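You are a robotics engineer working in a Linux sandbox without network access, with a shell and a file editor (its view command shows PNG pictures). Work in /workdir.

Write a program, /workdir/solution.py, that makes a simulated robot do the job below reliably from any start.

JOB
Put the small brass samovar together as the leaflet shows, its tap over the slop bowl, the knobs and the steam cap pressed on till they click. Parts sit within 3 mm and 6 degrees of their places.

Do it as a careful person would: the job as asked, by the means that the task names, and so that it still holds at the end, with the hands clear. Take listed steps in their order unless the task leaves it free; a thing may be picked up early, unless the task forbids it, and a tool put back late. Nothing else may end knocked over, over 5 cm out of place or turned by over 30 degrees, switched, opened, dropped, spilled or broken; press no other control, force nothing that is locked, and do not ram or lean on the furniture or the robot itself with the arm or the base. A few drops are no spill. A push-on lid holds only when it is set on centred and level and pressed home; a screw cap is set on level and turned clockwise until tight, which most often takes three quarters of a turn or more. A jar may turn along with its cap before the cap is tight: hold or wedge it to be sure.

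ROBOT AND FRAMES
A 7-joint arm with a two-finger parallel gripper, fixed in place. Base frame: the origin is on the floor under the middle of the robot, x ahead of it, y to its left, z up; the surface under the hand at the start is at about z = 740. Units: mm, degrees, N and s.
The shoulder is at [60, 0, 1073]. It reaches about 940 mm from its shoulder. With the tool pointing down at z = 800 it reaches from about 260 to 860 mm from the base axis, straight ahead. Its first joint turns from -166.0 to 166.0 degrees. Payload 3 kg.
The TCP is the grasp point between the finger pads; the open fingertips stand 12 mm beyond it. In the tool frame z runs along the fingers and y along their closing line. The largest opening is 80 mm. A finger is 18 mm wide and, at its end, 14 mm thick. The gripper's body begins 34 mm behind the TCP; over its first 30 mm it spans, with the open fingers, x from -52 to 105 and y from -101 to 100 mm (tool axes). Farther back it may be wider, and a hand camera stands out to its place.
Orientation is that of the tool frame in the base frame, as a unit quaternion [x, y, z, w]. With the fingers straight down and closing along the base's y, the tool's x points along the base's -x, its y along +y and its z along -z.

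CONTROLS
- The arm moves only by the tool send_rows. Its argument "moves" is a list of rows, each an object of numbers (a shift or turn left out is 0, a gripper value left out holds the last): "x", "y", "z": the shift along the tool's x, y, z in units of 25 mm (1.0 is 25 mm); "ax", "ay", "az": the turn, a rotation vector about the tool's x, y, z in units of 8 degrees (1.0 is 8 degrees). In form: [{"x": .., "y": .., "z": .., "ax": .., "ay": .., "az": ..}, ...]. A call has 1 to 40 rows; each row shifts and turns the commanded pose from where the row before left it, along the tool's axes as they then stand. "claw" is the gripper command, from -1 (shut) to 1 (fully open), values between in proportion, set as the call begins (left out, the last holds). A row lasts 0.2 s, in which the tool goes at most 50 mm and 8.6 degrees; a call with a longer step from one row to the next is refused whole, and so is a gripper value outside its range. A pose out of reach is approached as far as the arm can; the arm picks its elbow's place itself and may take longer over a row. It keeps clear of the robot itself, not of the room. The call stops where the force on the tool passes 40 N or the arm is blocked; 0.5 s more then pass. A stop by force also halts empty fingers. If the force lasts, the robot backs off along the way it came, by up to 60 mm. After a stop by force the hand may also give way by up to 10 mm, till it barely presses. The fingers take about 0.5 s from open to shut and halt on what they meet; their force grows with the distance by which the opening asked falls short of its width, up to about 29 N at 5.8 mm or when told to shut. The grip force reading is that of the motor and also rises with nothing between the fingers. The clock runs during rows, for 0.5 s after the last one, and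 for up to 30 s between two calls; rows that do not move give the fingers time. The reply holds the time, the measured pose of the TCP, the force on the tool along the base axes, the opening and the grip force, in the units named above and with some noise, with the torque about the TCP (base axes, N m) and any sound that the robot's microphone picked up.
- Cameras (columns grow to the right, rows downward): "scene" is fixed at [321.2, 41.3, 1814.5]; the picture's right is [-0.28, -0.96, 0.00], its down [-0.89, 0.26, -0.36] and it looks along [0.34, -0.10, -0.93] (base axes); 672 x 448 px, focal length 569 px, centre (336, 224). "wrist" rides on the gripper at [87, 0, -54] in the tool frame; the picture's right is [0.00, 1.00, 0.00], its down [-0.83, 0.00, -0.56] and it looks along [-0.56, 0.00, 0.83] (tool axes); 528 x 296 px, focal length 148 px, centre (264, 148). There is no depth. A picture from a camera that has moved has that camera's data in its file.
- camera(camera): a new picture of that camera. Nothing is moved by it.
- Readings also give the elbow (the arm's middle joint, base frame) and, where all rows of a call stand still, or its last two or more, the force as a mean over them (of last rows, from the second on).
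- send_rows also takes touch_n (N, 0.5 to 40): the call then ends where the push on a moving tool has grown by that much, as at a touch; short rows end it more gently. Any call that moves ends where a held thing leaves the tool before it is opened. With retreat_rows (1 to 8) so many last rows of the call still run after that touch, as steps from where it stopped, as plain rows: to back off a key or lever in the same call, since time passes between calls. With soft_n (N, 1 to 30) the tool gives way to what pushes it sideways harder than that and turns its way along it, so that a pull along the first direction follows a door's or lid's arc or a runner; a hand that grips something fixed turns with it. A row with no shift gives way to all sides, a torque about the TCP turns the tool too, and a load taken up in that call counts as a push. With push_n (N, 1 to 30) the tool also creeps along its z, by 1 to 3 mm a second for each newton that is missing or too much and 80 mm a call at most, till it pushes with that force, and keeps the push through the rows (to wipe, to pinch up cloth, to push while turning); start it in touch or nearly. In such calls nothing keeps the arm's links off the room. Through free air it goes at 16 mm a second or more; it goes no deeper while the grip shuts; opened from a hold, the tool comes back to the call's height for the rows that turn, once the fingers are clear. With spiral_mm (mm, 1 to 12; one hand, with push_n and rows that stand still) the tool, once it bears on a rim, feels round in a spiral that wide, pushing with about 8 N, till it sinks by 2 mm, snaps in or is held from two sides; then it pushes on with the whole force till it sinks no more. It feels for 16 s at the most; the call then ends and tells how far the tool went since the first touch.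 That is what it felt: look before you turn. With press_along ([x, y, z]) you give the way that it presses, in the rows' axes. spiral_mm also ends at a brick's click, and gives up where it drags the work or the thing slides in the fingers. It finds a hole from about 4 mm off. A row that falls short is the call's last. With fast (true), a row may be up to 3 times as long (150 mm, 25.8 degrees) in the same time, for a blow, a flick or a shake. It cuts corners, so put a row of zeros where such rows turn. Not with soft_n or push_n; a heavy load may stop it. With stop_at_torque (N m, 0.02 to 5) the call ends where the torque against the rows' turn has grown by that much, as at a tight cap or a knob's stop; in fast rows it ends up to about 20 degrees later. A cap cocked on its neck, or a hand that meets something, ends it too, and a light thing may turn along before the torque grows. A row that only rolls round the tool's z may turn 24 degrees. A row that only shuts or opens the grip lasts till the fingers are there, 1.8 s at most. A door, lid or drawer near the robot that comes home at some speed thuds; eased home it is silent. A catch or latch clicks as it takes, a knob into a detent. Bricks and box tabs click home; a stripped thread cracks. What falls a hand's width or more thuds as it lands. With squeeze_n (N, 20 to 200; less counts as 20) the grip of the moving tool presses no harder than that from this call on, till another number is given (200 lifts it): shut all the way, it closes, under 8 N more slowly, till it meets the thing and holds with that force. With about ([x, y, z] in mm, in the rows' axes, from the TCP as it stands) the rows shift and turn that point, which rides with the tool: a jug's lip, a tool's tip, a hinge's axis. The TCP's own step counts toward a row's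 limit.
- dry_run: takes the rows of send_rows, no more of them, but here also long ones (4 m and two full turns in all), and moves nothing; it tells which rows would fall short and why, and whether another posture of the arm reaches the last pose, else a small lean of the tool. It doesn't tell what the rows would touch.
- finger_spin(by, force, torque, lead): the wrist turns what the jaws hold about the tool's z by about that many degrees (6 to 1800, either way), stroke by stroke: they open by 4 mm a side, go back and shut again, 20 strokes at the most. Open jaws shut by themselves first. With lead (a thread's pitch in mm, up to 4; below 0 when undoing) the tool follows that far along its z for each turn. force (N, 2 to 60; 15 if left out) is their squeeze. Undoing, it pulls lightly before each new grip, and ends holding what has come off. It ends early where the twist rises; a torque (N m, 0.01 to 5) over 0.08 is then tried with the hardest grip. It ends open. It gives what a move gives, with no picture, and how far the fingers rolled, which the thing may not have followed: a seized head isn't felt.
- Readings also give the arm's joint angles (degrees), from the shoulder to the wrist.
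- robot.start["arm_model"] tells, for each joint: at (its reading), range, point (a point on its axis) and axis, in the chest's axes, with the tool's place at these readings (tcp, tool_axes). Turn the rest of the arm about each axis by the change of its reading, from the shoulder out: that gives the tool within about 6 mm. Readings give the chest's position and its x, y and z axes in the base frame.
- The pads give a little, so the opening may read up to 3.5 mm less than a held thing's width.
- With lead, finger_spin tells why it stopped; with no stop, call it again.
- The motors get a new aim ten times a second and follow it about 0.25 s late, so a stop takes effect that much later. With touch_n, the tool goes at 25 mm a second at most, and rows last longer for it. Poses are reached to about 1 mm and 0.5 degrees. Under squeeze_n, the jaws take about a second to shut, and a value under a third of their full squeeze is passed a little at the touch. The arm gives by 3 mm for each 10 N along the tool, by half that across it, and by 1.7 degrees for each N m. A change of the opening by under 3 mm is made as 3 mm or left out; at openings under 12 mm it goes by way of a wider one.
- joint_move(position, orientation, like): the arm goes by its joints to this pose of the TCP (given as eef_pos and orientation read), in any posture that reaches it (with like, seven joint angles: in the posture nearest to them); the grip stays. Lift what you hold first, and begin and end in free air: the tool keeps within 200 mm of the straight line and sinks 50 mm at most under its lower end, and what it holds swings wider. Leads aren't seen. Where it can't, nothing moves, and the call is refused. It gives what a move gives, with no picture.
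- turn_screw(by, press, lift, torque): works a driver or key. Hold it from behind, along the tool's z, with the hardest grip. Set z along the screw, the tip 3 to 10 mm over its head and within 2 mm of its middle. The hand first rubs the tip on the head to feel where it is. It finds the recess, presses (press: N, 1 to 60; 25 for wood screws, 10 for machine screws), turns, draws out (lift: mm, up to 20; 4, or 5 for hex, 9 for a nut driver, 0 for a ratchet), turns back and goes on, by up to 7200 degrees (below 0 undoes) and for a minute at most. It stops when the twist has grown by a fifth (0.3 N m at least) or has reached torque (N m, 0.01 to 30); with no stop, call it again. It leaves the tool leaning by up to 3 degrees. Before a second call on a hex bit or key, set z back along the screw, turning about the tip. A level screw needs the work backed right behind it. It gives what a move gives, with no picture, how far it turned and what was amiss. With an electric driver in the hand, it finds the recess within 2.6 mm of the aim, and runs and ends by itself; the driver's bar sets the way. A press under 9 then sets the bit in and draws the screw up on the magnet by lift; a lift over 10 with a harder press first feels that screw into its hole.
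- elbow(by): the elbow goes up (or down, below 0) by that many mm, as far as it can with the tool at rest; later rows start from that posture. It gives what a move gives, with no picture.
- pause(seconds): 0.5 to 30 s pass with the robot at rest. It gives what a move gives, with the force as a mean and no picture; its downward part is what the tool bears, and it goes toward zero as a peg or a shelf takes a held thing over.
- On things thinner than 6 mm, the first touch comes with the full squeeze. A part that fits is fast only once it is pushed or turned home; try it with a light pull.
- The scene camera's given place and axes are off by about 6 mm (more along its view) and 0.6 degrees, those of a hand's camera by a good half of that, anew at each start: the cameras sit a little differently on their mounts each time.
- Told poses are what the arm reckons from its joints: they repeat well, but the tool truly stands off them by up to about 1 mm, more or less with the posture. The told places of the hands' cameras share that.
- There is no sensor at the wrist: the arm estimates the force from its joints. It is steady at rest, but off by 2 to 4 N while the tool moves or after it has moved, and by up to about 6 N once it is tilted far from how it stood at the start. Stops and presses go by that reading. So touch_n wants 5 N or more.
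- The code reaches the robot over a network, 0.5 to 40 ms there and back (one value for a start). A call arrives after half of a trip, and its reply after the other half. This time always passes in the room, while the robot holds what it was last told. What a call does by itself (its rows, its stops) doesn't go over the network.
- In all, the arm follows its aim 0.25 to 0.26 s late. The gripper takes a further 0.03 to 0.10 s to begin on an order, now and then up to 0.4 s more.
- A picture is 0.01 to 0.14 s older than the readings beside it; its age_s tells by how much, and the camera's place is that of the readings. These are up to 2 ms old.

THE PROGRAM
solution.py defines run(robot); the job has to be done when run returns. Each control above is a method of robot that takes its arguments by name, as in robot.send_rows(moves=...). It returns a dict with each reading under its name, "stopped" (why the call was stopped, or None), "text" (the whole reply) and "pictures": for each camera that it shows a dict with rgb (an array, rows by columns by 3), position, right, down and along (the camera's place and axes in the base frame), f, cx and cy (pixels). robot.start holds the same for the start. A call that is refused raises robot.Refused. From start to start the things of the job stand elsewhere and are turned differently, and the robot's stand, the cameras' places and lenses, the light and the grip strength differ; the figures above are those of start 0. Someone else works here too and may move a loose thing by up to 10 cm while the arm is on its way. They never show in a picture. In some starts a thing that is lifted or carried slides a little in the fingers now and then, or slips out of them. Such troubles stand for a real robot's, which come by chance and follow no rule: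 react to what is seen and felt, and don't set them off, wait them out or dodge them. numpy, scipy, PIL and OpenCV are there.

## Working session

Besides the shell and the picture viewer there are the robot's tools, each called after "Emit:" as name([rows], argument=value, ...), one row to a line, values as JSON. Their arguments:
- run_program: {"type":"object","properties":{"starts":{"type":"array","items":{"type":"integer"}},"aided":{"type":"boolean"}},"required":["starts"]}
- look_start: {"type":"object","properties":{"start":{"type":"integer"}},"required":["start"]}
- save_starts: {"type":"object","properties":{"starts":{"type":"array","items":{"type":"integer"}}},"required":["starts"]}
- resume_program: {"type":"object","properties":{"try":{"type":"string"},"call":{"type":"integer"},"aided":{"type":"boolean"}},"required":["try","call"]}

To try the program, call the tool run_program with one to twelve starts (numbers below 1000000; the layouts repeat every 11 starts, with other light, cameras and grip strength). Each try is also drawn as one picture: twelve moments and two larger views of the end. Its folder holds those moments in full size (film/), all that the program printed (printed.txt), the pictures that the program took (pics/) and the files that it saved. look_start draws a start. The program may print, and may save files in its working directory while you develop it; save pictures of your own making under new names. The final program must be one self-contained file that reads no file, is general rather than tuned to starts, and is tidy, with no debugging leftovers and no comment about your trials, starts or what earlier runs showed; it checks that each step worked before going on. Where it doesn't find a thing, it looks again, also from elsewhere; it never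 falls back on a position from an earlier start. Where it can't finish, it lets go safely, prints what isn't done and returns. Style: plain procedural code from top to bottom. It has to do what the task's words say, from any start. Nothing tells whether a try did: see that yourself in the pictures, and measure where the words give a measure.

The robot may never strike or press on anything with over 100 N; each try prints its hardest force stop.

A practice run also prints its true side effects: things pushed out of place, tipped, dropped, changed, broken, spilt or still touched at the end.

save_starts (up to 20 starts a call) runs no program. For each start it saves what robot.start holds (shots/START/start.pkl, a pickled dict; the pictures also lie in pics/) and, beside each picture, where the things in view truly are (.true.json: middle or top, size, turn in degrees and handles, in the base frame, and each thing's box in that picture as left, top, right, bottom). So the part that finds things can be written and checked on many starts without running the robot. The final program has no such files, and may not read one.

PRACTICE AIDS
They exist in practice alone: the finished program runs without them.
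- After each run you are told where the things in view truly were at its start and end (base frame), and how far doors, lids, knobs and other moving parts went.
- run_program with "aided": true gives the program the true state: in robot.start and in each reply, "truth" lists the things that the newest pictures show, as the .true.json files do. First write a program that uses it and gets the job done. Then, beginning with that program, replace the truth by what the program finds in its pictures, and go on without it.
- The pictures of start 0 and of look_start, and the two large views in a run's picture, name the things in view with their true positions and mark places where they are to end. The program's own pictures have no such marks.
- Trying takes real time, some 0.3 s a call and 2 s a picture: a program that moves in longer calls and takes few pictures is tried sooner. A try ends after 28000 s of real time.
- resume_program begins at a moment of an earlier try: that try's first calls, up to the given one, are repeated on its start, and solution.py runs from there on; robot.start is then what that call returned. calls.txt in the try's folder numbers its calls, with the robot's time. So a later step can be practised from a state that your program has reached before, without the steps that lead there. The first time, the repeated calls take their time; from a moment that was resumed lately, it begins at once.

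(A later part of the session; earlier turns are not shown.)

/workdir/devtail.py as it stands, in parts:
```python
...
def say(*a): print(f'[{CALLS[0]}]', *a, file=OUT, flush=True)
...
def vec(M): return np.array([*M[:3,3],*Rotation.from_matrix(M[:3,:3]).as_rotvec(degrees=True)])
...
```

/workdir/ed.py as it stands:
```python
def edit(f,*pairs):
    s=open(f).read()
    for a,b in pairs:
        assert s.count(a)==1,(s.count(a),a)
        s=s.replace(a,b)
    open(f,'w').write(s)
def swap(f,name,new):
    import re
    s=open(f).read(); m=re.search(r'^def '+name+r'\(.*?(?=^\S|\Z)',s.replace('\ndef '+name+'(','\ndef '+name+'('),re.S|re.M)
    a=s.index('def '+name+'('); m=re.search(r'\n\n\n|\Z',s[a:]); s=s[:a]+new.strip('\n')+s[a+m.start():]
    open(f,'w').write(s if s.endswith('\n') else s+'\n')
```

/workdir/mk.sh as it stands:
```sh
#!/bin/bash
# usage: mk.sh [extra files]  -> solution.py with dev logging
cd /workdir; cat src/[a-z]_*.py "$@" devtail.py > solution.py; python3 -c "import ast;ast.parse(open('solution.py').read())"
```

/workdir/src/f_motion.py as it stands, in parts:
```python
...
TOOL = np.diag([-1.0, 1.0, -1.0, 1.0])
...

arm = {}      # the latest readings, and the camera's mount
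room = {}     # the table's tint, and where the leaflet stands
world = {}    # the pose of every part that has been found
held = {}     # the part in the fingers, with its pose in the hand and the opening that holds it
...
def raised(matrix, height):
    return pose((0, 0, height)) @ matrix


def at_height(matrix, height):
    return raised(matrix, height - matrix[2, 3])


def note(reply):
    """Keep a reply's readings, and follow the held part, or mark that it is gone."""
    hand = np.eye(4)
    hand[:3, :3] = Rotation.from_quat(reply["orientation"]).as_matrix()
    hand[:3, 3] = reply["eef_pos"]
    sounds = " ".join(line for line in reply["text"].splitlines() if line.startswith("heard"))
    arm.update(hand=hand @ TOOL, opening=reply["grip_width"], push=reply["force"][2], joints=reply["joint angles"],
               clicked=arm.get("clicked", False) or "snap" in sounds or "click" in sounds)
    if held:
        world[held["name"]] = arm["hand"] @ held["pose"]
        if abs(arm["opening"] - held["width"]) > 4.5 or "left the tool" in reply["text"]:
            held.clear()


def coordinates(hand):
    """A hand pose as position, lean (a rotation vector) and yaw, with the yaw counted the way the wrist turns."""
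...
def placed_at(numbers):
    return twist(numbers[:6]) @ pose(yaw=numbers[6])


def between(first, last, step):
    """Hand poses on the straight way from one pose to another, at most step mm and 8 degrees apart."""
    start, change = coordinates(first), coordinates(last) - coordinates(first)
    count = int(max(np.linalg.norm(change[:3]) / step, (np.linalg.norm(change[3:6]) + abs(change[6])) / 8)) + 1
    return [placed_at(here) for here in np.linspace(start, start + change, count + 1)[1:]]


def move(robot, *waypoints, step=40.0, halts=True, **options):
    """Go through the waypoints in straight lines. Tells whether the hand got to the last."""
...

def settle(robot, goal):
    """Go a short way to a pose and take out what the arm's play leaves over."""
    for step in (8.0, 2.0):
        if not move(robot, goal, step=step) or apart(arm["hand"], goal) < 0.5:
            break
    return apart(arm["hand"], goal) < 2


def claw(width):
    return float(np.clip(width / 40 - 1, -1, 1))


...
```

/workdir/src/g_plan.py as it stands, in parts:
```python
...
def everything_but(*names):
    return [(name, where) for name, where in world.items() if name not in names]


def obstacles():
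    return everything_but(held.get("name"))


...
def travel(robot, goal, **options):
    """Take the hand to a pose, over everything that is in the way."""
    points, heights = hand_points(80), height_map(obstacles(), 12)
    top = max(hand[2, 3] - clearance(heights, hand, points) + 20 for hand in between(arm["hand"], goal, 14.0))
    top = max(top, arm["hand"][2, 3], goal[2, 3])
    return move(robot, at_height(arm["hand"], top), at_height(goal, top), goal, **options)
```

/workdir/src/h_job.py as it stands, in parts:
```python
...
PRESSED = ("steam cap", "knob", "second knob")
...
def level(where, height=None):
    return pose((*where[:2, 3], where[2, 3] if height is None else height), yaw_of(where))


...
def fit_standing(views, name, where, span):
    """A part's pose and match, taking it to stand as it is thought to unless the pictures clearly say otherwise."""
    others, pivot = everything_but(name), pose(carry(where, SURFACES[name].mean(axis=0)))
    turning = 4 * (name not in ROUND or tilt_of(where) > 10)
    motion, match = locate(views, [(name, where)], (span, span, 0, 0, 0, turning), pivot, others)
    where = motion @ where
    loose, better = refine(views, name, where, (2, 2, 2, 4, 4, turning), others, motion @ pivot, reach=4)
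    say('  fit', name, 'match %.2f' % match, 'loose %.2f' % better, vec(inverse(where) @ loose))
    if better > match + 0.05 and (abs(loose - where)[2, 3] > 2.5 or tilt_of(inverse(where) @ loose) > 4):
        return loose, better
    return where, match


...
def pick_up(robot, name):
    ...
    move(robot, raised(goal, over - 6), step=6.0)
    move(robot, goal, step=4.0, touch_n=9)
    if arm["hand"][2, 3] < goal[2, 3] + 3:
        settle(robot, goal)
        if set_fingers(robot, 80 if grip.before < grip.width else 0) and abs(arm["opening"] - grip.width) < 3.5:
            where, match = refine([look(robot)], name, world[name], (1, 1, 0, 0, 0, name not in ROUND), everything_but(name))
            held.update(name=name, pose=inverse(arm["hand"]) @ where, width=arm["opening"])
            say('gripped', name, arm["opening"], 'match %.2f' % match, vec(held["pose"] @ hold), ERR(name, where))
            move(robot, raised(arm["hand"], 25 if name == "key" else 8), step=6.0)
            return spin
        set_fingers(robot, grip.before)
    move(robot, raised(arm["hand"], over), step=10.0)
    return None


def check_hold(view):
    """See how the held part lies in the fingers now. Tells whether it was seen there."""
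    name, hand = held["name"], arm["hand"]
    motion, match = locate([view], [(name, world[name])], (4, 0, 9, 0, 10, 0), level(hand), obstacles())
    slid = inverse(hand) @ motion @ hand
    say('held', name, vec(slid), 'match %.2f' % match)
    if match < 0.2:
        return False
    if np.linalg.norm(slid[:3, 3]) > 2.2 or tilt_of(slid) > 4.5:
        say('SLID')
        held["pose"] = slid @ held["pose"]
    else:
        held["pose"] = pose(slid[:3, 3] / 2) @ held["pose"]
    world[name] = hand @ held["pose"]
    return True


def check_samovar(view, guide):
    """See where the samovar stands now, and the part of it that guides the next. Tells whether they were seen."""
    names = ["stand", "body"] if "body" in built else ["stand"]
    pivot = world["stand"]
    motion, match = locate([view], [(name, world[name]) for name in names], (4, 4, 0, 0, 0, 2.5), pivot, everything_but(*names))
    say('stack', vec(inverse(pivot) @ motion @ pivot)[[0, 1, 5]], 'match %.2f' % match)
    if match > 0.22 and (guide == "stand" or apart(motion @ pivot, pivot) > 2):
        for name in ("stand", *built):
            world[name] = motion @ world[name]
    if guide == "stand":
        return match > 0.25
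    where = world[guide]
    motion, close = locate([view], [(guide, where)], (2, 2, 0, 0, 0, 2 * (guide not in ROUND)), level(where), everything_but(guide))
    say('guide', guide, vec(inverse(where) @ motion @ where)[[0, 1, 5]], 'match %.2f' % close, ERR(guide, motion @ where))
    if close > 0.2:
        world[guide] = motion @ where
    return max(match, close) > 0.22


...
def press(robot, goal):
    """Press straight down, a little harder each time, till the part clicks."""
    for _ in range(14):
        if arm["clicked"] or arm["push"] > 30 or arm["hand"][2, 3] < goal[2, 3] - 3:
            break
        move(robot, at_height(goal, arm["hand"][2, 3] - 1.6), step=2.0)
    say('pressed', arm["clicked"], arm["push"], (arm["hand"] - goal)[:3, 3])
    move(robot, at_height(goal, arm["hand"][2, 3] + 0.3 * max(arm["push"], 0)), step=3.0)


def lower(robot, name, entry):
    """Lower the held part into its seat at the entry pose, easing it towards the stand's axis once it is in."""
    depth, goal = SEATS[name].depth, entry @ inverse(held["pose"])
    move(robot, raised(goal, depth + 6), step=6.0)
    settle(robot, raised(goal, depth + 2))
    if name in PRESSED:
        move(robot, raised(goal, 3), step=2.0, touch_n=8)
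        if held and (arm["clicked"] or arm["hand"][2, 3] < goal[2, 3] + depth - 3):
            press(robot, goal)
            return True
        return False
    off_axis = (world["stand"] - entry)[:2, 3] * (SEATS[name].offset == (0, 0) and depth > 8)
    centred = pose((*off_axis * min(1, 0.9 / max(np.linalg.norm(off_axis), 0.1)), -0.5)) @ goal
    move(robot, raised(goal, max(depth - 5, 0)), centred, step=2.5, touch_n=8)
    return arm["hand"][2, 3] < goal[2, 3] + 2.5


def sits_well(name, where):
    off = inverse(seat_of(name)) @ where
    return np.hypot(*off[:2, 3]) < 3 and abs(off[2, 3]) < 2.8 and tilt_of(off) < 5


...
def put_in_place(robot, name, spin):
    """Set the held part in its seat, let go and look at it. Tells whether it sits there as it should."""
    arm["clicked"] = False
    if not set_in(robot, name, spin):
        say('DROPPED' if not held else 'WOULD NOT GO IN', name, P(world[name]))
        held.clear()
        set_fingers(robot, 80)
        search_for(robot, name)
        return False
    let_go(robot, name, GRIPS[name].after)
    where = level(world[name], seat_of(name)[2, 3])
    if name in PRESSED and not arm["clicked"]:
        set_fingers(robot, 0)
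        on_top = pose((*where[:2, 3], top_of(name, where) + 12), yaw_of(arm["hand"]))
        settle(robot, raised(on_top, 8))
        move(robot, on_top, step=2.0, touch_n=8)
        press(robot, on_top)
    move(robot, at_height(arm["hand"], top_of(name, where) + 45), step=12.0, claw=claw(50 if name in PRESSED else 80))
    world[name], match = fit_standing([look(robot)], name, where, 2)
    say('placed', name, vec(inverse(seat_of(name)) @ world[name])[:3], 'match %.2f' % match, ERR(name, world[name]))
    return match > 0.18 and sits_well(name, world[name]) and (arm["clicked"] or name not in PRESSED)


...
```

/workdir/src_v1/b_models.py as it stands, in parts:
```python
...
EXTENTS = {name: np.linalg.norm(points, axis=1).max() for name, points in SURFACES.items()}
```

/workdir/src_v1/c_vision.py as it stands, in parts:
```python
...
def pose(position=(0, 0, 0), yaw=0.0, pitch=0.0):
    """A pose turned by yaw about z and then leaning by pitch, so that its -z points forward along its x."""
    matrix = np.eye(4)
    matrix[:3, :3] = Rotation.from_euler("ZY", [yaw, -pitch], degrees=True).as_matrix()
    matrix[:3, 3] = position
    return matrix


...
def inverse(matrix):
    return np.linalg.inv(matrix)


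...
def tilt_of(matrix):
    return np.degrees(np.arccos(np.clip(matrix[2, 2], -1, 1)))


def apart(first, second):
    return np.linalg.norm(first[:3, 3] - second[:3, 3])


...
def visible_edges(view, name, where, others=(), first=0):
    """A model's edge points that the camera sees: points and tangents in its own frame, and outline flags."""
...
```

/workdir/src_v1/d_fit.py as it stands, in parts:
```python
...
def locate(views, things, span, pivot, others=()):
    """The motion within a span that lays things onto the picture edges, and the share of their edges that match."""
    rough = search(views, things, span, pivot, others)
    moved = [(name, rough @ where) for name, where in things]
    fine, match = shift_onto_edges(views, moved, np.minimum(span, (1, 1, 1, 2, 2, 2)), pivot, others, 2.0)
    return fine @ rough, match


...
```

View /workdir/pics/a.png

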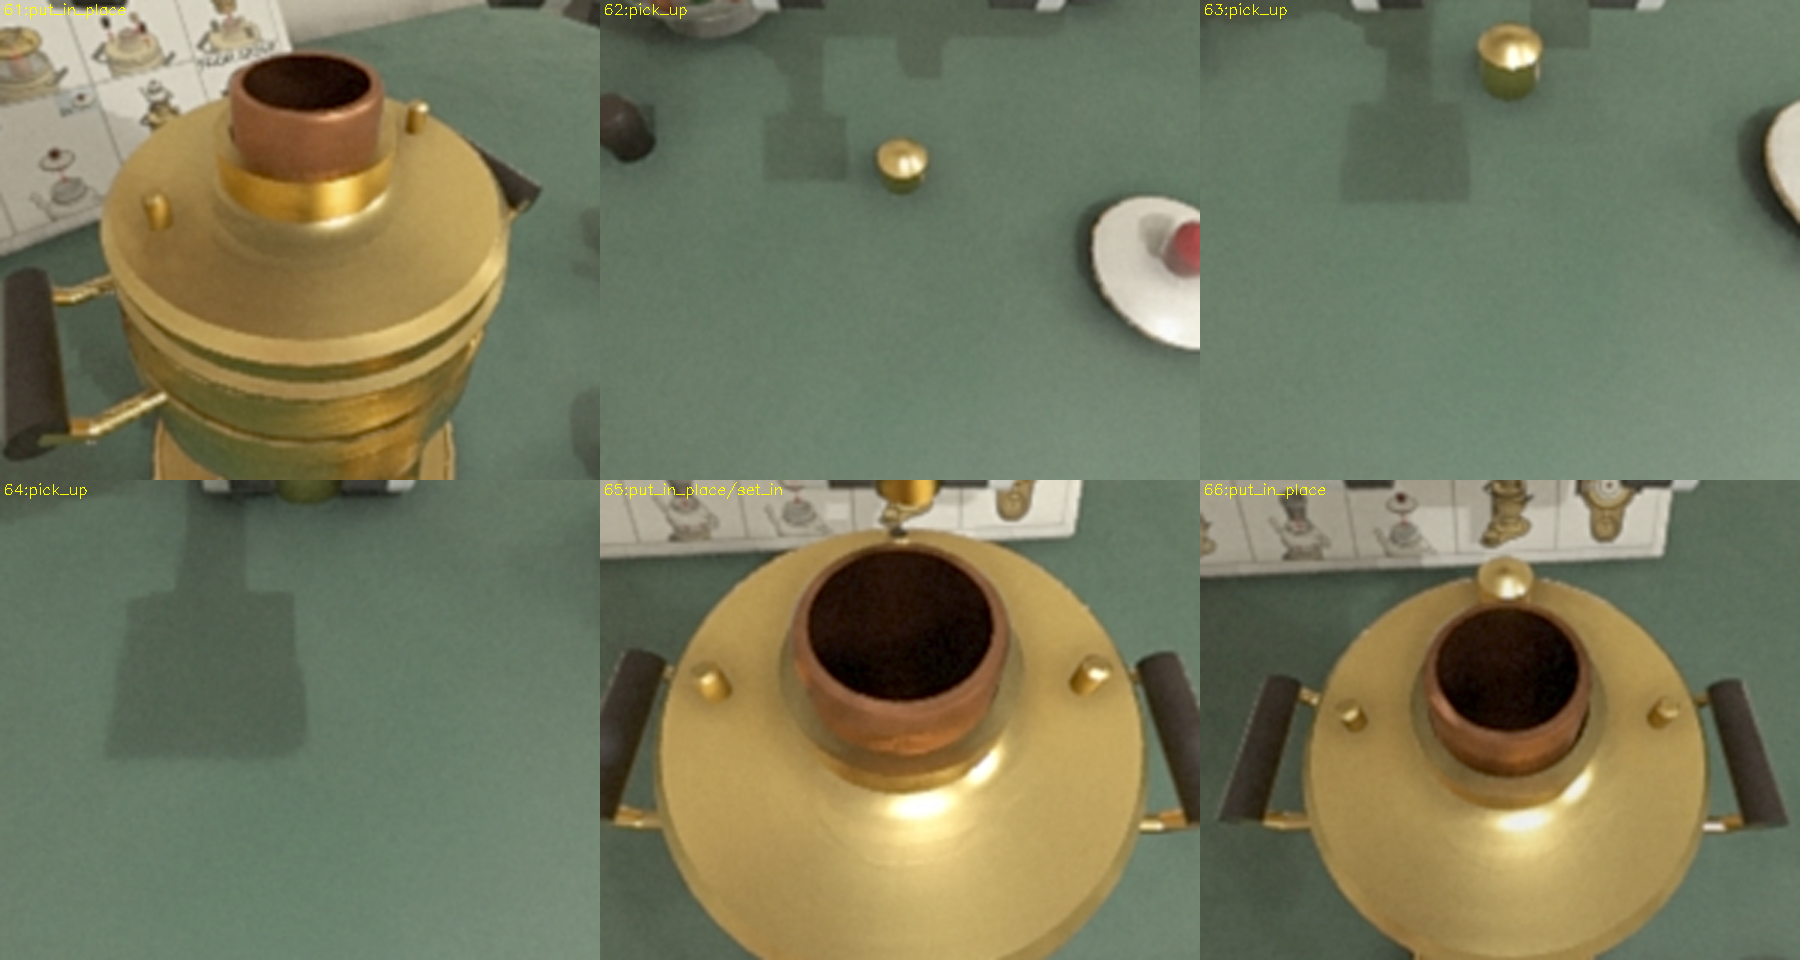

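```bash
cd /workdir; cat > x3.py <<'E'

def run(robot):
    note(robot.start); arm['mount']=np.eye(4)
    def raw(tag,rows,**kw):
        r=robot.send_rows(moves=rows,**kw); note(r); return arm['hand'][:3,3]-base
    for place,yaw in (((790,12,1000),0),((590,-320,900),-15)):
        move(robot,pose(place,yaw)); base=np.array(place,float); say('at',arm['hand'][:3,3]-base)
        Z=[{'x':0.}]
        say('zero',*[raw('',Z) for _ in range(3)])
        say('x+.5',*[raw('',[{'x':-.02}]) for _ in range(5)])
        say('x-.5',*[raw('',[{'x':.02}]) for _ in range(5)])
        say('y+.5',*[raw('',[{'y':.02}]) for _ in range(4)])
        say('y-.5',*[raw('',[{'y':-.02}]) for _ in range(4)])
        say('z-2',*[raw('',[{'z':.08}]) for _ in range(6)])
        say('z+2',*[raw('',[{'z':-.08}]) for _ in range(6)])
        say('z 10 down/up',*[raw('',[{'z':s*.1}]*4) for _ in range(3) for s in (1,-1)])
        say('z 10 down/up + still',*[raw('',[{'z':s*.1}]*4+Z*4) for _ in range(3) for s in (1,-1)])
        say('z 10 down/up touch',*[raw('',[{'z':s*.1}]*4,touch_n=8) for _ in range(2) for s in (1,-1)])
    r=robot.dry_run(moves=[{'z':0.1},{'ay':6.0},{'x':-20.0}]); say(r['text']); say({k:v for k,v in r.items() if k!='text'})
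    r=robot.dry_run(moves=[{'z':0.1}]); say(r['text'])
E
./mk.sh x3.py
```

```text
(no output)
```

Emit:
run_program(starts=[4], aided=true)

```text
start 4: the program ran to its end; ended at 107 s after 102 calls; force stops 0; side effects: none; picture: runs/020_start4/film.png
truly, at the start (base frame, mm): samovar stand middle [713.0, 12.0, 753.0], turned -90.0 degrees; slop bowl middle [534.0, 45.0, 753.0], turned -121.0 degrees; ash cup middle [550.0, 252.0, 751.0], turned -117.0 degrees; draught collar middle [465.0, 249.0, 762.0], turned -129.0 degrees; fire grate middle [574.0, 439.0, 751.0], turned -67.0 degrees; samovar body middle [753.0, 223.0, 788.0], turned -85.0 degrees; fire tube middle [844.0, 363.0, 808.0], turned -93.0 degrees; tap key middle [534.0, -88.0, 772.0], turned -118.0 degrees; rim ring middle [840.0, -166.0, 748.0], turned -87.0 degrees; brass lid middle [834.0, -345.0, 753.0], turned -88.0 degrees; samovar crown middle [630.0, -126.0, 760.0], turned -60.0 degrees; flowered teapot middle [705.0, -258.0, 768.0], turned -87.0 degrees; leaf sieve middle [674.0, -432.0, 760.0], turned -105.0 degrees; china lid middle [532.0, -388.0, 754.0], turned -84.0 degrees; lid knob middle [628.0, -224.0, 751.0], turned -82.0 degrees; lid knob middle [484.0, -168.0, 751.0], turned -109.0 degrees
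truly, at the end (base frame, mm): samovar stand middle [713.0, 12.0, 753.0], turned -90.0 degrees; slop bowl middle [534.0, 45.0, 753.0], turned -121.0 degrees; ash cup middle [550.0, 252.0, 751.0], turned -117.0 degrees; draught collar middle [465.0, 249.0, 762.0], turned -129.0 degrees; fire grate middle [574.0, 439.0, 751.0], turned -67.0 degrees; fire tube middle [844.0, 363.0, 808.0], turned -93.0 degrees; tap key middle [534.0, -88.0, 772.0], turned -118.0 degrees; rim ring middle [840.0, -166.0, 748.0], turned -87.0 degrees; brass lid middle [834.0, -345.0, 753.0], turned -88.0 degrees; samovar crown middle [630.0, -126.0, 760.0], turned -60.0 degrees; flowered teapot middle [705.0, -258.0, 768.0], turned -87.0 degrees; leaf sieve middle [674.0, -432.0, 760.0], turned -105.0 degrees; china lid middle [532.0, -388.0, 754.0], turned -84.0 degrees; lid knob middle [628.0, -224.0, 751.0], turned -82.0 degrees; lid knob middle [484.0, -168.0, 751.0], turned -109.0 degrees; steam cap middle [589.0, -319.0, 749.0], turned -64.0 degrees
```

```bash
cd /workdir; grep -v '^   ' runs/020_start4/trace.txt | sed -E 's/ +/ /g; s/\[ /[/g' | cut -c1-500
```

```text
[1] at [-0.2 0.1 -0.1]
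[4] zero [-0.3 0. -0.1] [-0.3 0. -0.1] [-0.3 0. -0.1]
[9] x+.5 [0.2 -0.3 0. ] [1.2 -0.4 0. ] [0.8 -0.1 0.5] [1.8 -0.6 0.1] [2.1 0.4 0.6]
[14] x-.5 [2. 0.3 0.5] [1.8 -0.6 0.5] [0.7 0. 0.7] [0.7 -0.1 0.5] [0. 0.4 0.7]
[18] y+.5 [0. 0.3 0.4] [0.5 1.3 0.4] [0.5 1.2 0.4] [0.2 1.7 0.4]
[22] y-.5 [0.2 1.7 0.3] [-0.4 0.7 0.3] [-0.4 0.7 0.2] [-0.1 0.1 0.2]
[28] z-2 [-0.2 0.4 -2.1] [-0.1 0.3 -3.1] [0. 0.6 -5.6] [0.1 0.3 -7.7] [-0.3 0.4 -9.8] [-0.2 0.4 -12. ]
[34] z+2 [0.1 0.3 -9.6] [-0.2 0.6 -7.4] [0.1 0.6 -5.5] [0.1 0.4 -3.6] [-0.2 0.6 -1.2] [0. 0.5 0.7]
[40] z 10 down/up [-0.2 0.6 -10. ] [-0.2 0.2 0.4] [-0.4 0.2 -9.7] [-0.4 0.2 0.9] [-0.3 0.1 -10.1] [0.5 0. 0.2]
[46] z 10 down/up + still [-0.1 0.5 -9.8] [-0.2 0.2 0.1] [-0.4 0.5 -9.9] [0.1 -0.2 0.4] [0.1 -0.2 -9.4] [0.1 0.1 0.1]
[50] z 10 down/up touch [-0.2 -0.1 -10.2] [-0.2 0.1 0.7] [-0.1 0.1 -9.9] [-0.1 0.1 1. ]
[51] at [-1. 0.2 0. ]
[54] zero [-1. 0.1 0. ] [-1. 0.1 0. ] [-1. 0.1 0. ]
[59] x+.5 [-0.3 -0.3 -0.3] [-0.3 -0.3 -0.3] [0.7 -0.7 -0.1] [0.7 -0.7 0. ] [2.1 -0.2 -0.3]
[64] x-.5 [2.1 -0.3 -0.2] [0.8 -1. -0.2] [0.8 -0.9 -0.3] [-0.2 -0.4 -0.2] [-0.2 -0.4 -0.3]
[68] y+.5 [-0.8 1. 0. ] [-0.8 0.9 -0.1] [-0.5 1.9 -0.3] [-0.5 1.8 -0.2]
[72] y-.5 [-0.5 1.8 -0.2] [-1. 0.8 -0.1] [-0.9 0.9 -0.2] [-0.4 -0.2 -0.3]
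[78] z-2 [-0.5 0.2 -2.1] [-0.1 0.2 -4.1] [-0.2 0.1 -6.4] [-0.1 0. -8.3] [-0.2 0. -9.7] [0. -0.2 -12.4]
[84] z+2 [-0.1 0. -10.1] [-0.1 0. -8.1] [-0.1 -0.2 -6.1] [-0.2 0.1 -4. ] [-0.2 -0.1 -1.7] [0. 0.2 -0.5]
[90] z 10 down/up [0.1 0.1 -10. ] [-0.5 -0.1 0. ] [-0.2 0.3 -9.8] [-0.5 0.2 0.1] [-0.2 0.3 -9.6] [-0.7 0. -0.1]
[96] z 10 down/up + still [-0.3 0. -9.8] [-0.9 0.2 -0.4] [-0.6 0.1 -9.8] [-0.8 0.3 -0.3] [-0.8 0.3 -9.8] [-0.9 0.2 -0.3]
[100] z 10 down/up touch [-0.7 0.2 -10.6] [-0.5 0.2 -0.5] [-0.1 -0.1 -10.1] [-0.4 -0.1 -0.5]
[101] would fall short: row 3 (row 3: the arm is stretched; short by 481.0 mm and 0.0 degrees; no clear posture reaches the last pose from here)
[101] {'stopped': None, 'would fall short': 'row 3 (row 3: the arm is stretched; short by 481.0 mm and 0.0 degrees; no clear posture reaches the last pose from here)', 'truth': [{'name': 'samovar stand', 'centre': [713.0, 12.0, 753.0], 'size': [140.0, 213.0, 26.0], 'yaw': -90.0, 'tilt': 0, 'foot_top_z': [740.0, 766.0]}, {'name': 'slop bowl', 'centre': [534.0, 45.0, 753.0], 'size': [58.0, 56.0, 27.0], 'yaw': -121.0, 'tilt': 0, 'foot_top_z': [740.0, 767.0]}, {'name': 'ash cup', 'centre': [550.0, 2
[102] every row is in reach
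[102] END built 0 pictures 0 cpu 0
```

```bash
cd /workdir; cat > x3.py <<'E'

def run(robot):
    note(robot.start); arm['mount']=np.eye(4); Z=[{'x':0.}]
    def raw(rows,**kw):
        r=robot.send_rows(moves=rows,**kw); note(r); t=r['text']; return f"{arm['hand'][:3,3]-base}F{r['force'][2]:.0f}"+('!' if r['stopped'] else '')+('R' if 'commanded' in t else '')
    base=np.array((620,130,752.)); move(robot,pose(base+(0,0,100)),pose(base+(0,0,3)),claw=-1.0)
    say('down 1',*[raw([{'z':.04}]) for _ in range(10)])
    say('zero',*[raw(Z) for _ in range(3)])
    say('up 20 (expect 13)',raw([{'z':-.2}]*4))
    move(robot,pose(base+(0,0,3)))
    say('down 10 in one',raw([{'z':.04}]*10),raw(Z),raw(Z,claw=-0.5),raw(Z))
    say('up 20 (expect 13)',raw([{'z':-.2}]*4))
    move(robot,pose(base+(0,0,6)),claw=-1.0)
    say('touch',raw([{'z':.1}]*6,touch_n=8),raw(Z),'up 10',raw([{'z':-.1}]*4))
    move(robot,pose(base+(0,0,2)))
    say('push 25',raw(Z*5,push_n=25),raw(Z),'up 20',raw([{'z':-.2}]*4))
    base=np.array((484,-168,759.)); move(robot,raised(arm['hand'],100),pose(base+(0,0,100)),claw=0.0); move(robot,pose(base)); say('knob',raw(Z*3,claw=-1.0))
    say('down 1',*[raw([{'z':.04}]) for _ in range(7)])
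    say('open',raw(Z*3,claw=-0.3),raw(Z),'up 20 (expect 13)',raw([{'z':-.2}]*4))
    r=robot.send_rows(moves=[{'z':.1}]*12,touch_n=8,claw=-1.0); say(r['text']); say([k for k in r])
E
./mk.sh x3.py
```

```text
(no output)
```

Emit:
run_program(starts=[4])

```text
start 4: the program ran to its end; ended at 49 s after 43 calls; force stops 1, the hardest at 40 N; side effects: sv knob1 is still touched; picture: runs/021_start4/film.png
truly, at the start (base frame, mm): samovar stand middle [713.0, 12.0, 753.0], turned -90.0 degrees; slop bowl middle [534.0, 45.0, 753.0], turned -121.0 degrees; ash cup middle [550.0, 252.0, 751.0], turned -117.0 degrees; draught collar middle [465.0, 249.0, 762.0], turned -129.0 degrees; fire grate middle [574.0, 439.0, 751.0], turned -67.0 degrees; samovar body middle [753.0, 223.0, 788.0], turned -85.0 degrees; fire tube middle [844.0, 363.0, 808.0], turned -93.0 degrees; tap key middle [534.0, -88.0, 772.0], turned -118.0 degrees; rim ring middle [840.0, -166.0, 748.0], turned -87.0 degrees; brass lid middle [834.0, -345.0, 753.0], turned -88.0 degrees; samovar crown middle [630.0, -126.0, 760.0], turned -60.0 degrees; flowered teapot middle [705.0, -258.0, 768.0], turned -87.0 degrees; leaf sieve middle [674.0, -432.0, 760.0], turned -105.0 degrees; china lid middle [532.0, -388.0, 754.0], turned -84.0 degrees; lid knob middle [628.0, -224.0, 751.0], turned -82.0 degrees; lid knob middle [484.0, -168.0, 751.0], turned -109.0 degrees
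truly, at the end (base frame, mm): samovar stand middle [713.0, 12.0, 753.0], turned -90.0 degrees; slop bowl middle [534.0, 45.0, 753.0], turned -121.0 degrees; draught collar middle [465.0, 249.0, 762.0], turned -129.0 degrees; fire grate middle [574.0, 439.0, 751.0], turned -67.0 degrees; samovar body middle [753.0, 223.0, 788.0], turned -85.0 degrees; fire tube middle [844.0, 363.0, 808.0], turned -93.0 degrees; tap key middle [534.0, -88.0, 772.0], turned -118.0 degrees; rim ring middle [840.0, -166.0, 748.0], turned -87.0 degrees; brass lid middle [834.0, -345.0, 753.0], turned -88.0 degrees; samovar crown middle [630.0, -126.0, 760.0], turned -60.0 degrees; flowered teapot middle [705.0, -258.0, 768.0], turned -87.0 degrees; leaf sieve middle [674.0, -432.0, 760.0], turned -105.0 degrees; china lid middle [532.0, -388.0, 754.0], turned -84.0 degrees; lid knob middle [628.0, -224.0, 751.0], turned -82.0 degrees; lid knob middle [484.0, -168.0, 751.0], turned -109.0 degrees; steam cap middle [589.0, -319.0, 749.0], turned -64.0 degrees
```

```bash
cd /workdir; grep -v '^   ' runs/021_start4/trace.txt | sed -E 's/ +/ /g; s/\[ /[/g' | cut -c1-500
```

```text
[11] down 1 [0.4 0.7 2.8]F-2 [0.5 0.5 1.7]F-2 [0.5 0.6 0.6]F-2 [0.6 0.6 0.3]F-1 [0.6 0.6 0.3]F3 [0.6 0.6 0.3]F5 [0.6 0.6 0.3]F8 [0.6 0.6 0.3]F10 [0.6 0.6 0.3]F12 [0.6 0.6 0.3]F14
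[14] zero [0.6 0.6 0.3]F14 [0.6 0.7 0.3]F14 [0.6 0.7 0.3]F14
[15] up 20 (expect 13) [-0.1 0.3 13.6]F-2
[20] down 10 in one [0.5 -0.3 0.6]F13 [0.5 -0.3 0.6]F13 [0.4 -0.4 0.6]F-2 [0.5 -0.3 0.7]F-2
[21] up 20 (expect 13) [-0.1 -0.4 12.8]F-2
[25] touch [0.8 0.5 0.4]F0!R [0.8 0.5 0.4]F-1 up 10 [0.7 0.4 10.2]F-4
[29] push 25 [0.1 -0.5 0.5]F25 [0.1 -0.5 0.5]F25 up 20 [0.3 -0.3 0.5]F-2!R
[32] knob [0.1 -0.7 -0.3]F-2
[39] down 1 [0.1 -0.7 -0.3]F1 [0.1 -0.7 -0.3]F3 [0.2 -0.7 -0.3]F6 [0.2 -0.7 -0.3]F8 [0.3 -0.7 -0.4]F10 [0.3 -0.7 -0.4]F12 [0.3 -0.7 -0.4]F15
[42] open [0.1 -0.6 -0.4]F-3 [0.1 -0.6 -0.4]F-3 up 20 (expect 13) [0. -0.4 12.9]F-2
[43] time: 48.6
eef_pos: [484.4, -168.2, 767.2]
orientation: [0.001, 1.0, 0.0, -0.003]
force: [0.4, 1.1, -2.1]
wrist_torque: [-0.14, 0.09, 0.05]
grip_width: 16.8
finger_force: 29.9
joint angles: [-13.5, 23.7, -6.1, 143.2, 10.2, 13.7, -29.0]
elbow: [254.0, -56.1, 1328.9]
joints allow a turn about the tool's z of: [190.0, -230.0]
chest position: [-0.0, 0.0, 1073.2]
chest axes: [[1.0, 0.0, 0.0], [0.0, 1.0, 0.0], [0.0, 0.0, 1.0]]
stops so far: 1, the hardest at 40 N
stopped in row 4: the force on the tool changed by as much as was asked; the commanded pose now lies on the row's line, as far along as the tool got
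[43] ['stopped', 'text', 'time', 'eef_pos', 'orientation', 'force', 'wrist_torque', 'grip_width', 'finger_force', 'joint angles', 'elbow', "joints allow a turn about the tool's z of", 'chest position', 'chest axes', 'stops so far', 'stopped in row 4', 'pictures']
[43] END built 0 pictures 0 cpu 0
```

```bash
cd /workdir; python3 - <<'E'
from ed import *
swap('src/f_motion.py','move','''
def rows_along(way):
    """The rows that take the commanded pose through a list of hand poses."""
    steps = [TOOL @ inverse(first) @ last @ TOOL for first, last in zip(way, way[1:])]
    numbers = [[*step[:3, 3] / 25, *Rotation.from_matrix(step[:3, :3]).as_rotvec(degrees=True) / 8] for step in steps]
    return [dict(zip(("x", "y", "z", "ax", "ay", "az"), map(float, row))) for row in numbers]


def move(robot, *waypoints, step=40.0, halts=True, **options):
    """Go through the waypoints in straight lines. Tells whether the hand got to the last."""
    way, loaded = [arm["aim"]], bool(held)
    for waypoint in waypoints:
        way += between(way[-1], waypoint, step)
        if step > 10 and (halts or waypoint is waypoints[-1]):
            way += way[-1:] * 2
    for first in range(0, len(way) - 1, 40):
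        part = way[first:first + 41]
        reply = robot.send_rows(moves=rows_along(part), **options)
        note(reply)
        arm["aim"] = part[-1].copy()
        if "on the row's line" in reply["text"]:
            arm["aim"] = min((hand for a, b in zip(part, part[1:]) for hand in between(a, b, 0.2)),
                             key=lambda hand: apart(hand, arm["hand"]))
        elif reply["stopped"] or "out of reach" in reply["text"]:
            arm["aim"] = arm["hand"]
        if reply["stopped"] or "out of reach" in reply["text"] or loaded != bool(held):
            return False
    if step > 10:
        arm["aim"] = placed_at(0.7 * coordinates(arm["aim"]) + 0.3 * coordinates(arm["hand"]))
    return apart(arm["hand"], way[-1]) < 6
''')
s=open('src/f_motion.py').read(); a=s.index('def settle('); b=s.index('def claw('); open('src/f_motion.py','w').write(s[:a]+s[b:])
edit('src/f_motion.py',('''    note(reply)
    return not reply["stopped"]
''','''    note(reply)
    if reply["stopped"]:
        arm["aim"] = arm["hand"]
    return not reply["stopped"]
'''),("the latest readings, and the camera's mount","the latest readings, the commanded pose and the camera's mount"))
swap('src/h_job.py','check_hold','''
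def check_hold(view):
    """See how the held part lies in the fingers now. Tells whether it was seen there."""
    name, hand = held["name"], level(arm["hand"])
    motion, match = locate([view], [(name, world[name])], (4, 0, 10, 0, 0, 0), hand, obstacles())
    tilting, better = locate([view], [(name, world[name])], (4, 0, 10, 0, 14, 0), hand, obstacles())
    ray = (hand - view["camera"])[:3, 3] / apart(hand, view["camera"])
    shift = motion[:3, 3]
    across = shift - ray * (shift @ ray)
    say('held', name, (inverse(hand) @ motion @ hand)[[0, 2], 3], 'across %.1f match %.2f' % (np.linalg.norm(across), match), vec(inverse(hand) @ tilting @ hand)[[0, 2, 4]], '%.2f' % better)
    if better > match + 0.06 and tilt_of(tilting) > 2.5:
        say('TILTED')
        motion, match = tilting, better
    elif np.linalg.norm(across) > 1.5:
        say('SLID')
        motion = pose(shift - 0.6 * ray * (shift[:2] @ ray[:2]) / (ray[:2] @ ray[:2]))
    else:
        motion = pose(0.5 * across + 0.2 * (shift - across))
    if match > 0.2:
        world[name] = motion @ world[name]
        held["pose"] = inverse(arm["hand"]) @ world[name]
    return match > 0.2
''')
edit('src/h_job.py',
('''    if close > 0.2:
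        world[guide] = motion @ where
''','''    in_sight, whole = (len(visible_edges(view, guide, where, others)[0]) for others in (everything_but(guide), ()))
    say('  in sight %.2f' % (in_sight / whole))
    if close > 0.2 and in_sight > 0.4 * whole:
        world[guide] = motion @ where
'''),
("        settle(robot, goal)\n",""),
('''        move(robot, at_height(goal, arm["hand"][2, 3] - 1.6), step=2.0)''','''        move(robot, raised(arm["aim"], -2), step=2.1)'''),
('''    move(robot, at_height(goal, arm["hand"][2, 3] + 0.3 * max(arm["push"], 0)), step=3.0)''','''    move(robot, at_height(arm["aim"], arm["hand"][2, 3]), step=2.5)'''),
('''    move(robot, raised(goal, depth + 6), step=6.0)
    settle(robot, raised(goal, depth + 2))
''','''    move(robot, raised(goal, depth + 7), raised(goal, depth + 2), step=4.0)
'''),
('''        settle(robot, raised(on_top, 8))''','''        move(robot, raised(on_top, 8), step=4.0)'''),
('''    return match > 0.18 and sits_well(name, world[name]) and (arm["clicked"] or name not in PRESSED)''','''    return arm["clicked"] if name in PRESSED else match > 0.18 and sits_well(name, world[name])'''),
('''    note(robot.start)
''','''    note(robot.start)
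    arm["aim"] = arm["hand"]
'''),
('''    if better > match + 0.05 and (abs(loose - where)[2, 3] > 2.5 or tilt_of(inverse(where) @ loose) > 4):''','''    if better > match + 0.06 and (abs(loose - where)[2, 3] > 2.5 or tilt_of(inverse(where) @ loose) > 3 + 60 / EXTENTS[name]):'''))
s=open('src/h_job.py').read().replace('raised(arm["hand"], 25','raised(arm["aim"], 25').replace('raised(arm["hand"], over)','raised(arm["aim"], over)').replace('at_height(arm["hand"],','at_height(arm["aim"],'); open('src/h_job.py','w').write(s)
edit('src/g_plan.py',('move(robot, at_height(arm["hand"], top)','move(robot, at_height(arm["aim"], top)'))
E
./mk.sh; grep -n "settle" src/*.py
```

```text
(no output)
```

Emit:
run_program(starts=[4,0], aided=true)

```text
start 4: the program ran to its end; ended at 458 s after 264 calls; force stops 1, the hardest at 40 N; side effects: none; picture: runs/022_start4/film.png
truly, at the start (base frame, mm): samovar stand middle [713.0, 12.0, 753.0], turned -90.0 degrees; slop bowl middle [534.0, 45.0, 753.0], turned -121.0 degrees; ash cup middle [550.0, 252.0, 751.0], turned -117.0 degrees; draught collar middle [465.0, 249.0, 762.0], turned -129.0 degrees; fire grate middle [574.0, 439.0, 751.0], turned -67.0 degrees; samovar body middle [753.0, 223.0, 788.0], turned -85.0 degrees; fire tube middle [844.0, 363.0, 808.0], turned -93.0 degrees; tap key middle [534.0, -88.0, 772.0], turned -118.0 degrees; rim ring middle [840.0, -166.0, 748.0], turned -87.0 degrees; brass lid middle [834.0, -345.0, 753.0], turned -88.0 degrees; samovar crown middle [630.0, -126.0, 760.0], turned -60.0 degrees; flowered teapot middle [705.0, -258.0, 768.0], turned -87.0 degrees; leaf sieve middle [674.0, -432.0, 760.0], turned -105.0 degrees; china lid middle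 [532.0, -388.0, 754.0], turned -84.0 degrees; lid knob middle [628.0, -224.0, 751.0], turned -82.0 degrees; lid knob middle [484.0, -168.0, 751.0], turned -109.0 degrees
truly, at the end (base frame, mm): samovar stand middle [713.0, 12.0, 753.0], turned -90.0 degrees; slop bowl middle [645.0, 11.0, 757.0], turned -120.0 degrees; draught collar middle [749.0, 12.0, 778.0], turned -157.0 degrees; samovar body middle [724.0, 12.0, 838.0], turned -90.0 degrees; fire tube middle [749.0, 11.0, 861.0], turned -122.0 degrees; tap key middle [666.0, 12.0, 842.0], turned -91.0 degrees; rim ring middle [749.0, 12.0, 887.0], turned -72.0 degrees; brass lid middle [748.0, 11.0, 903.0], turned -89.0 degrees; samovar crown middle [630.0, -126.0, 760.0], turned -60.0 degrees; flowered teapot middle [705.0, -258.0, 768.0], turned -87.0 degrees; leaf sieve middle [674.0, -432.0, 760.0], turned -105.0 degrees; china lid middle [532.0, -388.0, 754.0], turned -84.0 degrees; lid knob middle [628.0, -224.0, 751.0], turned -82.0 degrees; lid knob middle [543.0, 301.0, 749.0], turned 51.0 degrees; steam cap middle [789.0, 12.0, 910.0], turned -31.0 degrees; key block middle [534.0, -88.0, 753.0], turned -118.0 degrees
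Not done: knob, second knob, crown, teapot, sieve, china lid

start 0: the program ran to its end; ended at 247 s after 147 calls; force stops 0; side effects: none; picture: runs/022_start0/film.png
truly, at the start (base frame, mm): samovar stand middle [755.0, 3.0, 753.0], turned -100.0 degrees; slop bowl middle [536.0, 48.0, 753.0], turned -57.0 degrees; ash cup middle [545.0, 226.0, 751.0], turned -72.0 degrees; draught collar middle [677.0, 235.0, 762.0], turned -79.0 degrees; fire grate middle [575.0, 393.0, 751.0], turned -100.0 degrees; samovar body middle [835.0, 233.0, 788.0], turned -100.0 degrees; fire tube middle [698.0, 310.0, 808.0], turned -92.0 degrees; tap key middle [549.0, -101.0, 772.0], turned -86.0 degrees; rim ring middle [857.0, -187.0, 748.0], turned -91.0 degrees; brass lid middle [838.0, -335.0, 753.0], turned -65.0 degrees; samovar crown middle [737.0, -151.0, 760.0], turned -89.0 degrees; flowered teapot middle [688.0, -262.0, 768.0], turned -85.0 degrees; leaf sieve middle [717.0, -369.0, 760.0], turned -85.0 degrees; china lid middle [557.0, -360.0, 754.0], turned -92.0 degrees; lid knob middle [648.0, -146.0, 751.0], turned -59.0 degrees; lid knob middle [470.0, -189.0, 751.0], turned -96.0 degrees
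truly, at the end (base frame, mm): samovar stand middle [755.0, 3.0, 753.0], turned -100.0 degrees; slop bowl middle [688.0, 14.0, 757.0], turned -52.0 degrees; draught collar middle [791.0, -2.0, 778.0], turned -134.0 degrees; fire grate middle [791.0, -2.0, 797.0], turned -118.0 degrees; samovar body middle [835.0, 233.0, 788.0], turned -100.0 degrees; fire tube middle [698.0, 310.0, 808.0], turned -92.0 degrees; tap key middle [549.0, -101.0, 772.0], turned -86.0 degrees; rim ring middle [857.0, -187.0, 748.0], turned -91.0 degrees; brass lid middle [838.0, -335.0, 753.0], turned -65.0 degrees; samovar crown middle [737.0, -151.0, 760.0], turned -89.0 degrees; flowered teapot middle [688.0, -262.0, 768.0], turned -85.0 degrees; leaf sieve middle [717.0, -369.0, 760.0], turned -85.0 degrees; china lid middle [557.0, -360.0, 754.0], turned -92.0 degrees; lid knob middle [648.0, -146.0, 751.0], turned -59.0 degrees; lid knob middle [470.0, -189.0, 751.0], turned -96.0 degrees; steam cap middle [544.0, -304.0, 749.0], turned -89.0 degrees
Not done: body, key, tube, ring, lid, steam cap, knob, second knob, crown, teapot, sieve, china lid
```

```bash
cd /workdir && ls && wc -l src/*.py && cat tr.sh tc.sh mk.sh && ./tr.sh 022_start0 'plan body' | cut -c1-260 | head -60
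```

```text
ba.py
base0.py
corr.pkl
dev.py
devtail.py
ed.py
gb2.py
gba.py
gba1.pkl
gba2.pkl
gba3.pkl
grid.py
lib.py
mk.sh
ml.py
mont.py
mounts.pkl
o1.txt
o2.txt
pics
pv.py
runs
sheet.py
shots
solution.py
src
src_v1
start0
t1.py
t10.py
t11.py
t12.py
t13.py
t14.py
t15.py
t16.py
t17.py
t18.py
t2.py
t3.py
t4.py
t5.py
t6.py
t7.py
t8.py
t9.py
tc.sh
tr.sh
truth15.pkl
tune.py
x0.py
x1.py
x2.py
x3.py
   14 src/a_head.py
  113 src/b_models.py
  195 src/c_vision.py
  144 src/d_fit.py
  195 src/e_find.py
  118 src/f_motion.py
  150 src/g_plan.py
  342 src/h_job.py
 1271 total
#!/bin/bash
# tr.sh RUNGLOB [from-regex] [to-regex] : the program's own lines
awk -v a="${2:-.}" -v b="${3:-ZZZZ}" '$0~a{f=1} f&&/^\[/{print} f&&$0~b{exit}' runs/$1*/trace.txt | sed -E 's/ +/ /g; s/\[ /[/g; s/np.float64//g' | cut -c1-${W:-170}
#!/bin/bash
# tc.sh RUNGLOB first last : all lines of these calls
awk -v a=$2 -v b=$3 '{n=$1; gsub(/[][]/,"",n)} n+0>=a&&n+0<=b' runs/$1*/trace.txt | sed -E 's/ q \[[^]]*\]//; s/ +/ /g; s/put_in_place\///; s/ send_//' | cut -c1-${W:-190}
#!/bin/bash
# usage: mk.sh [extra files]  -> solution.py with dev logging
cd /workdir; cat src/[a-z]_*.py "$@" devtail.py > solution.py; python3 -c "import ast;ast.parse(open('solution.py').read())"
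```

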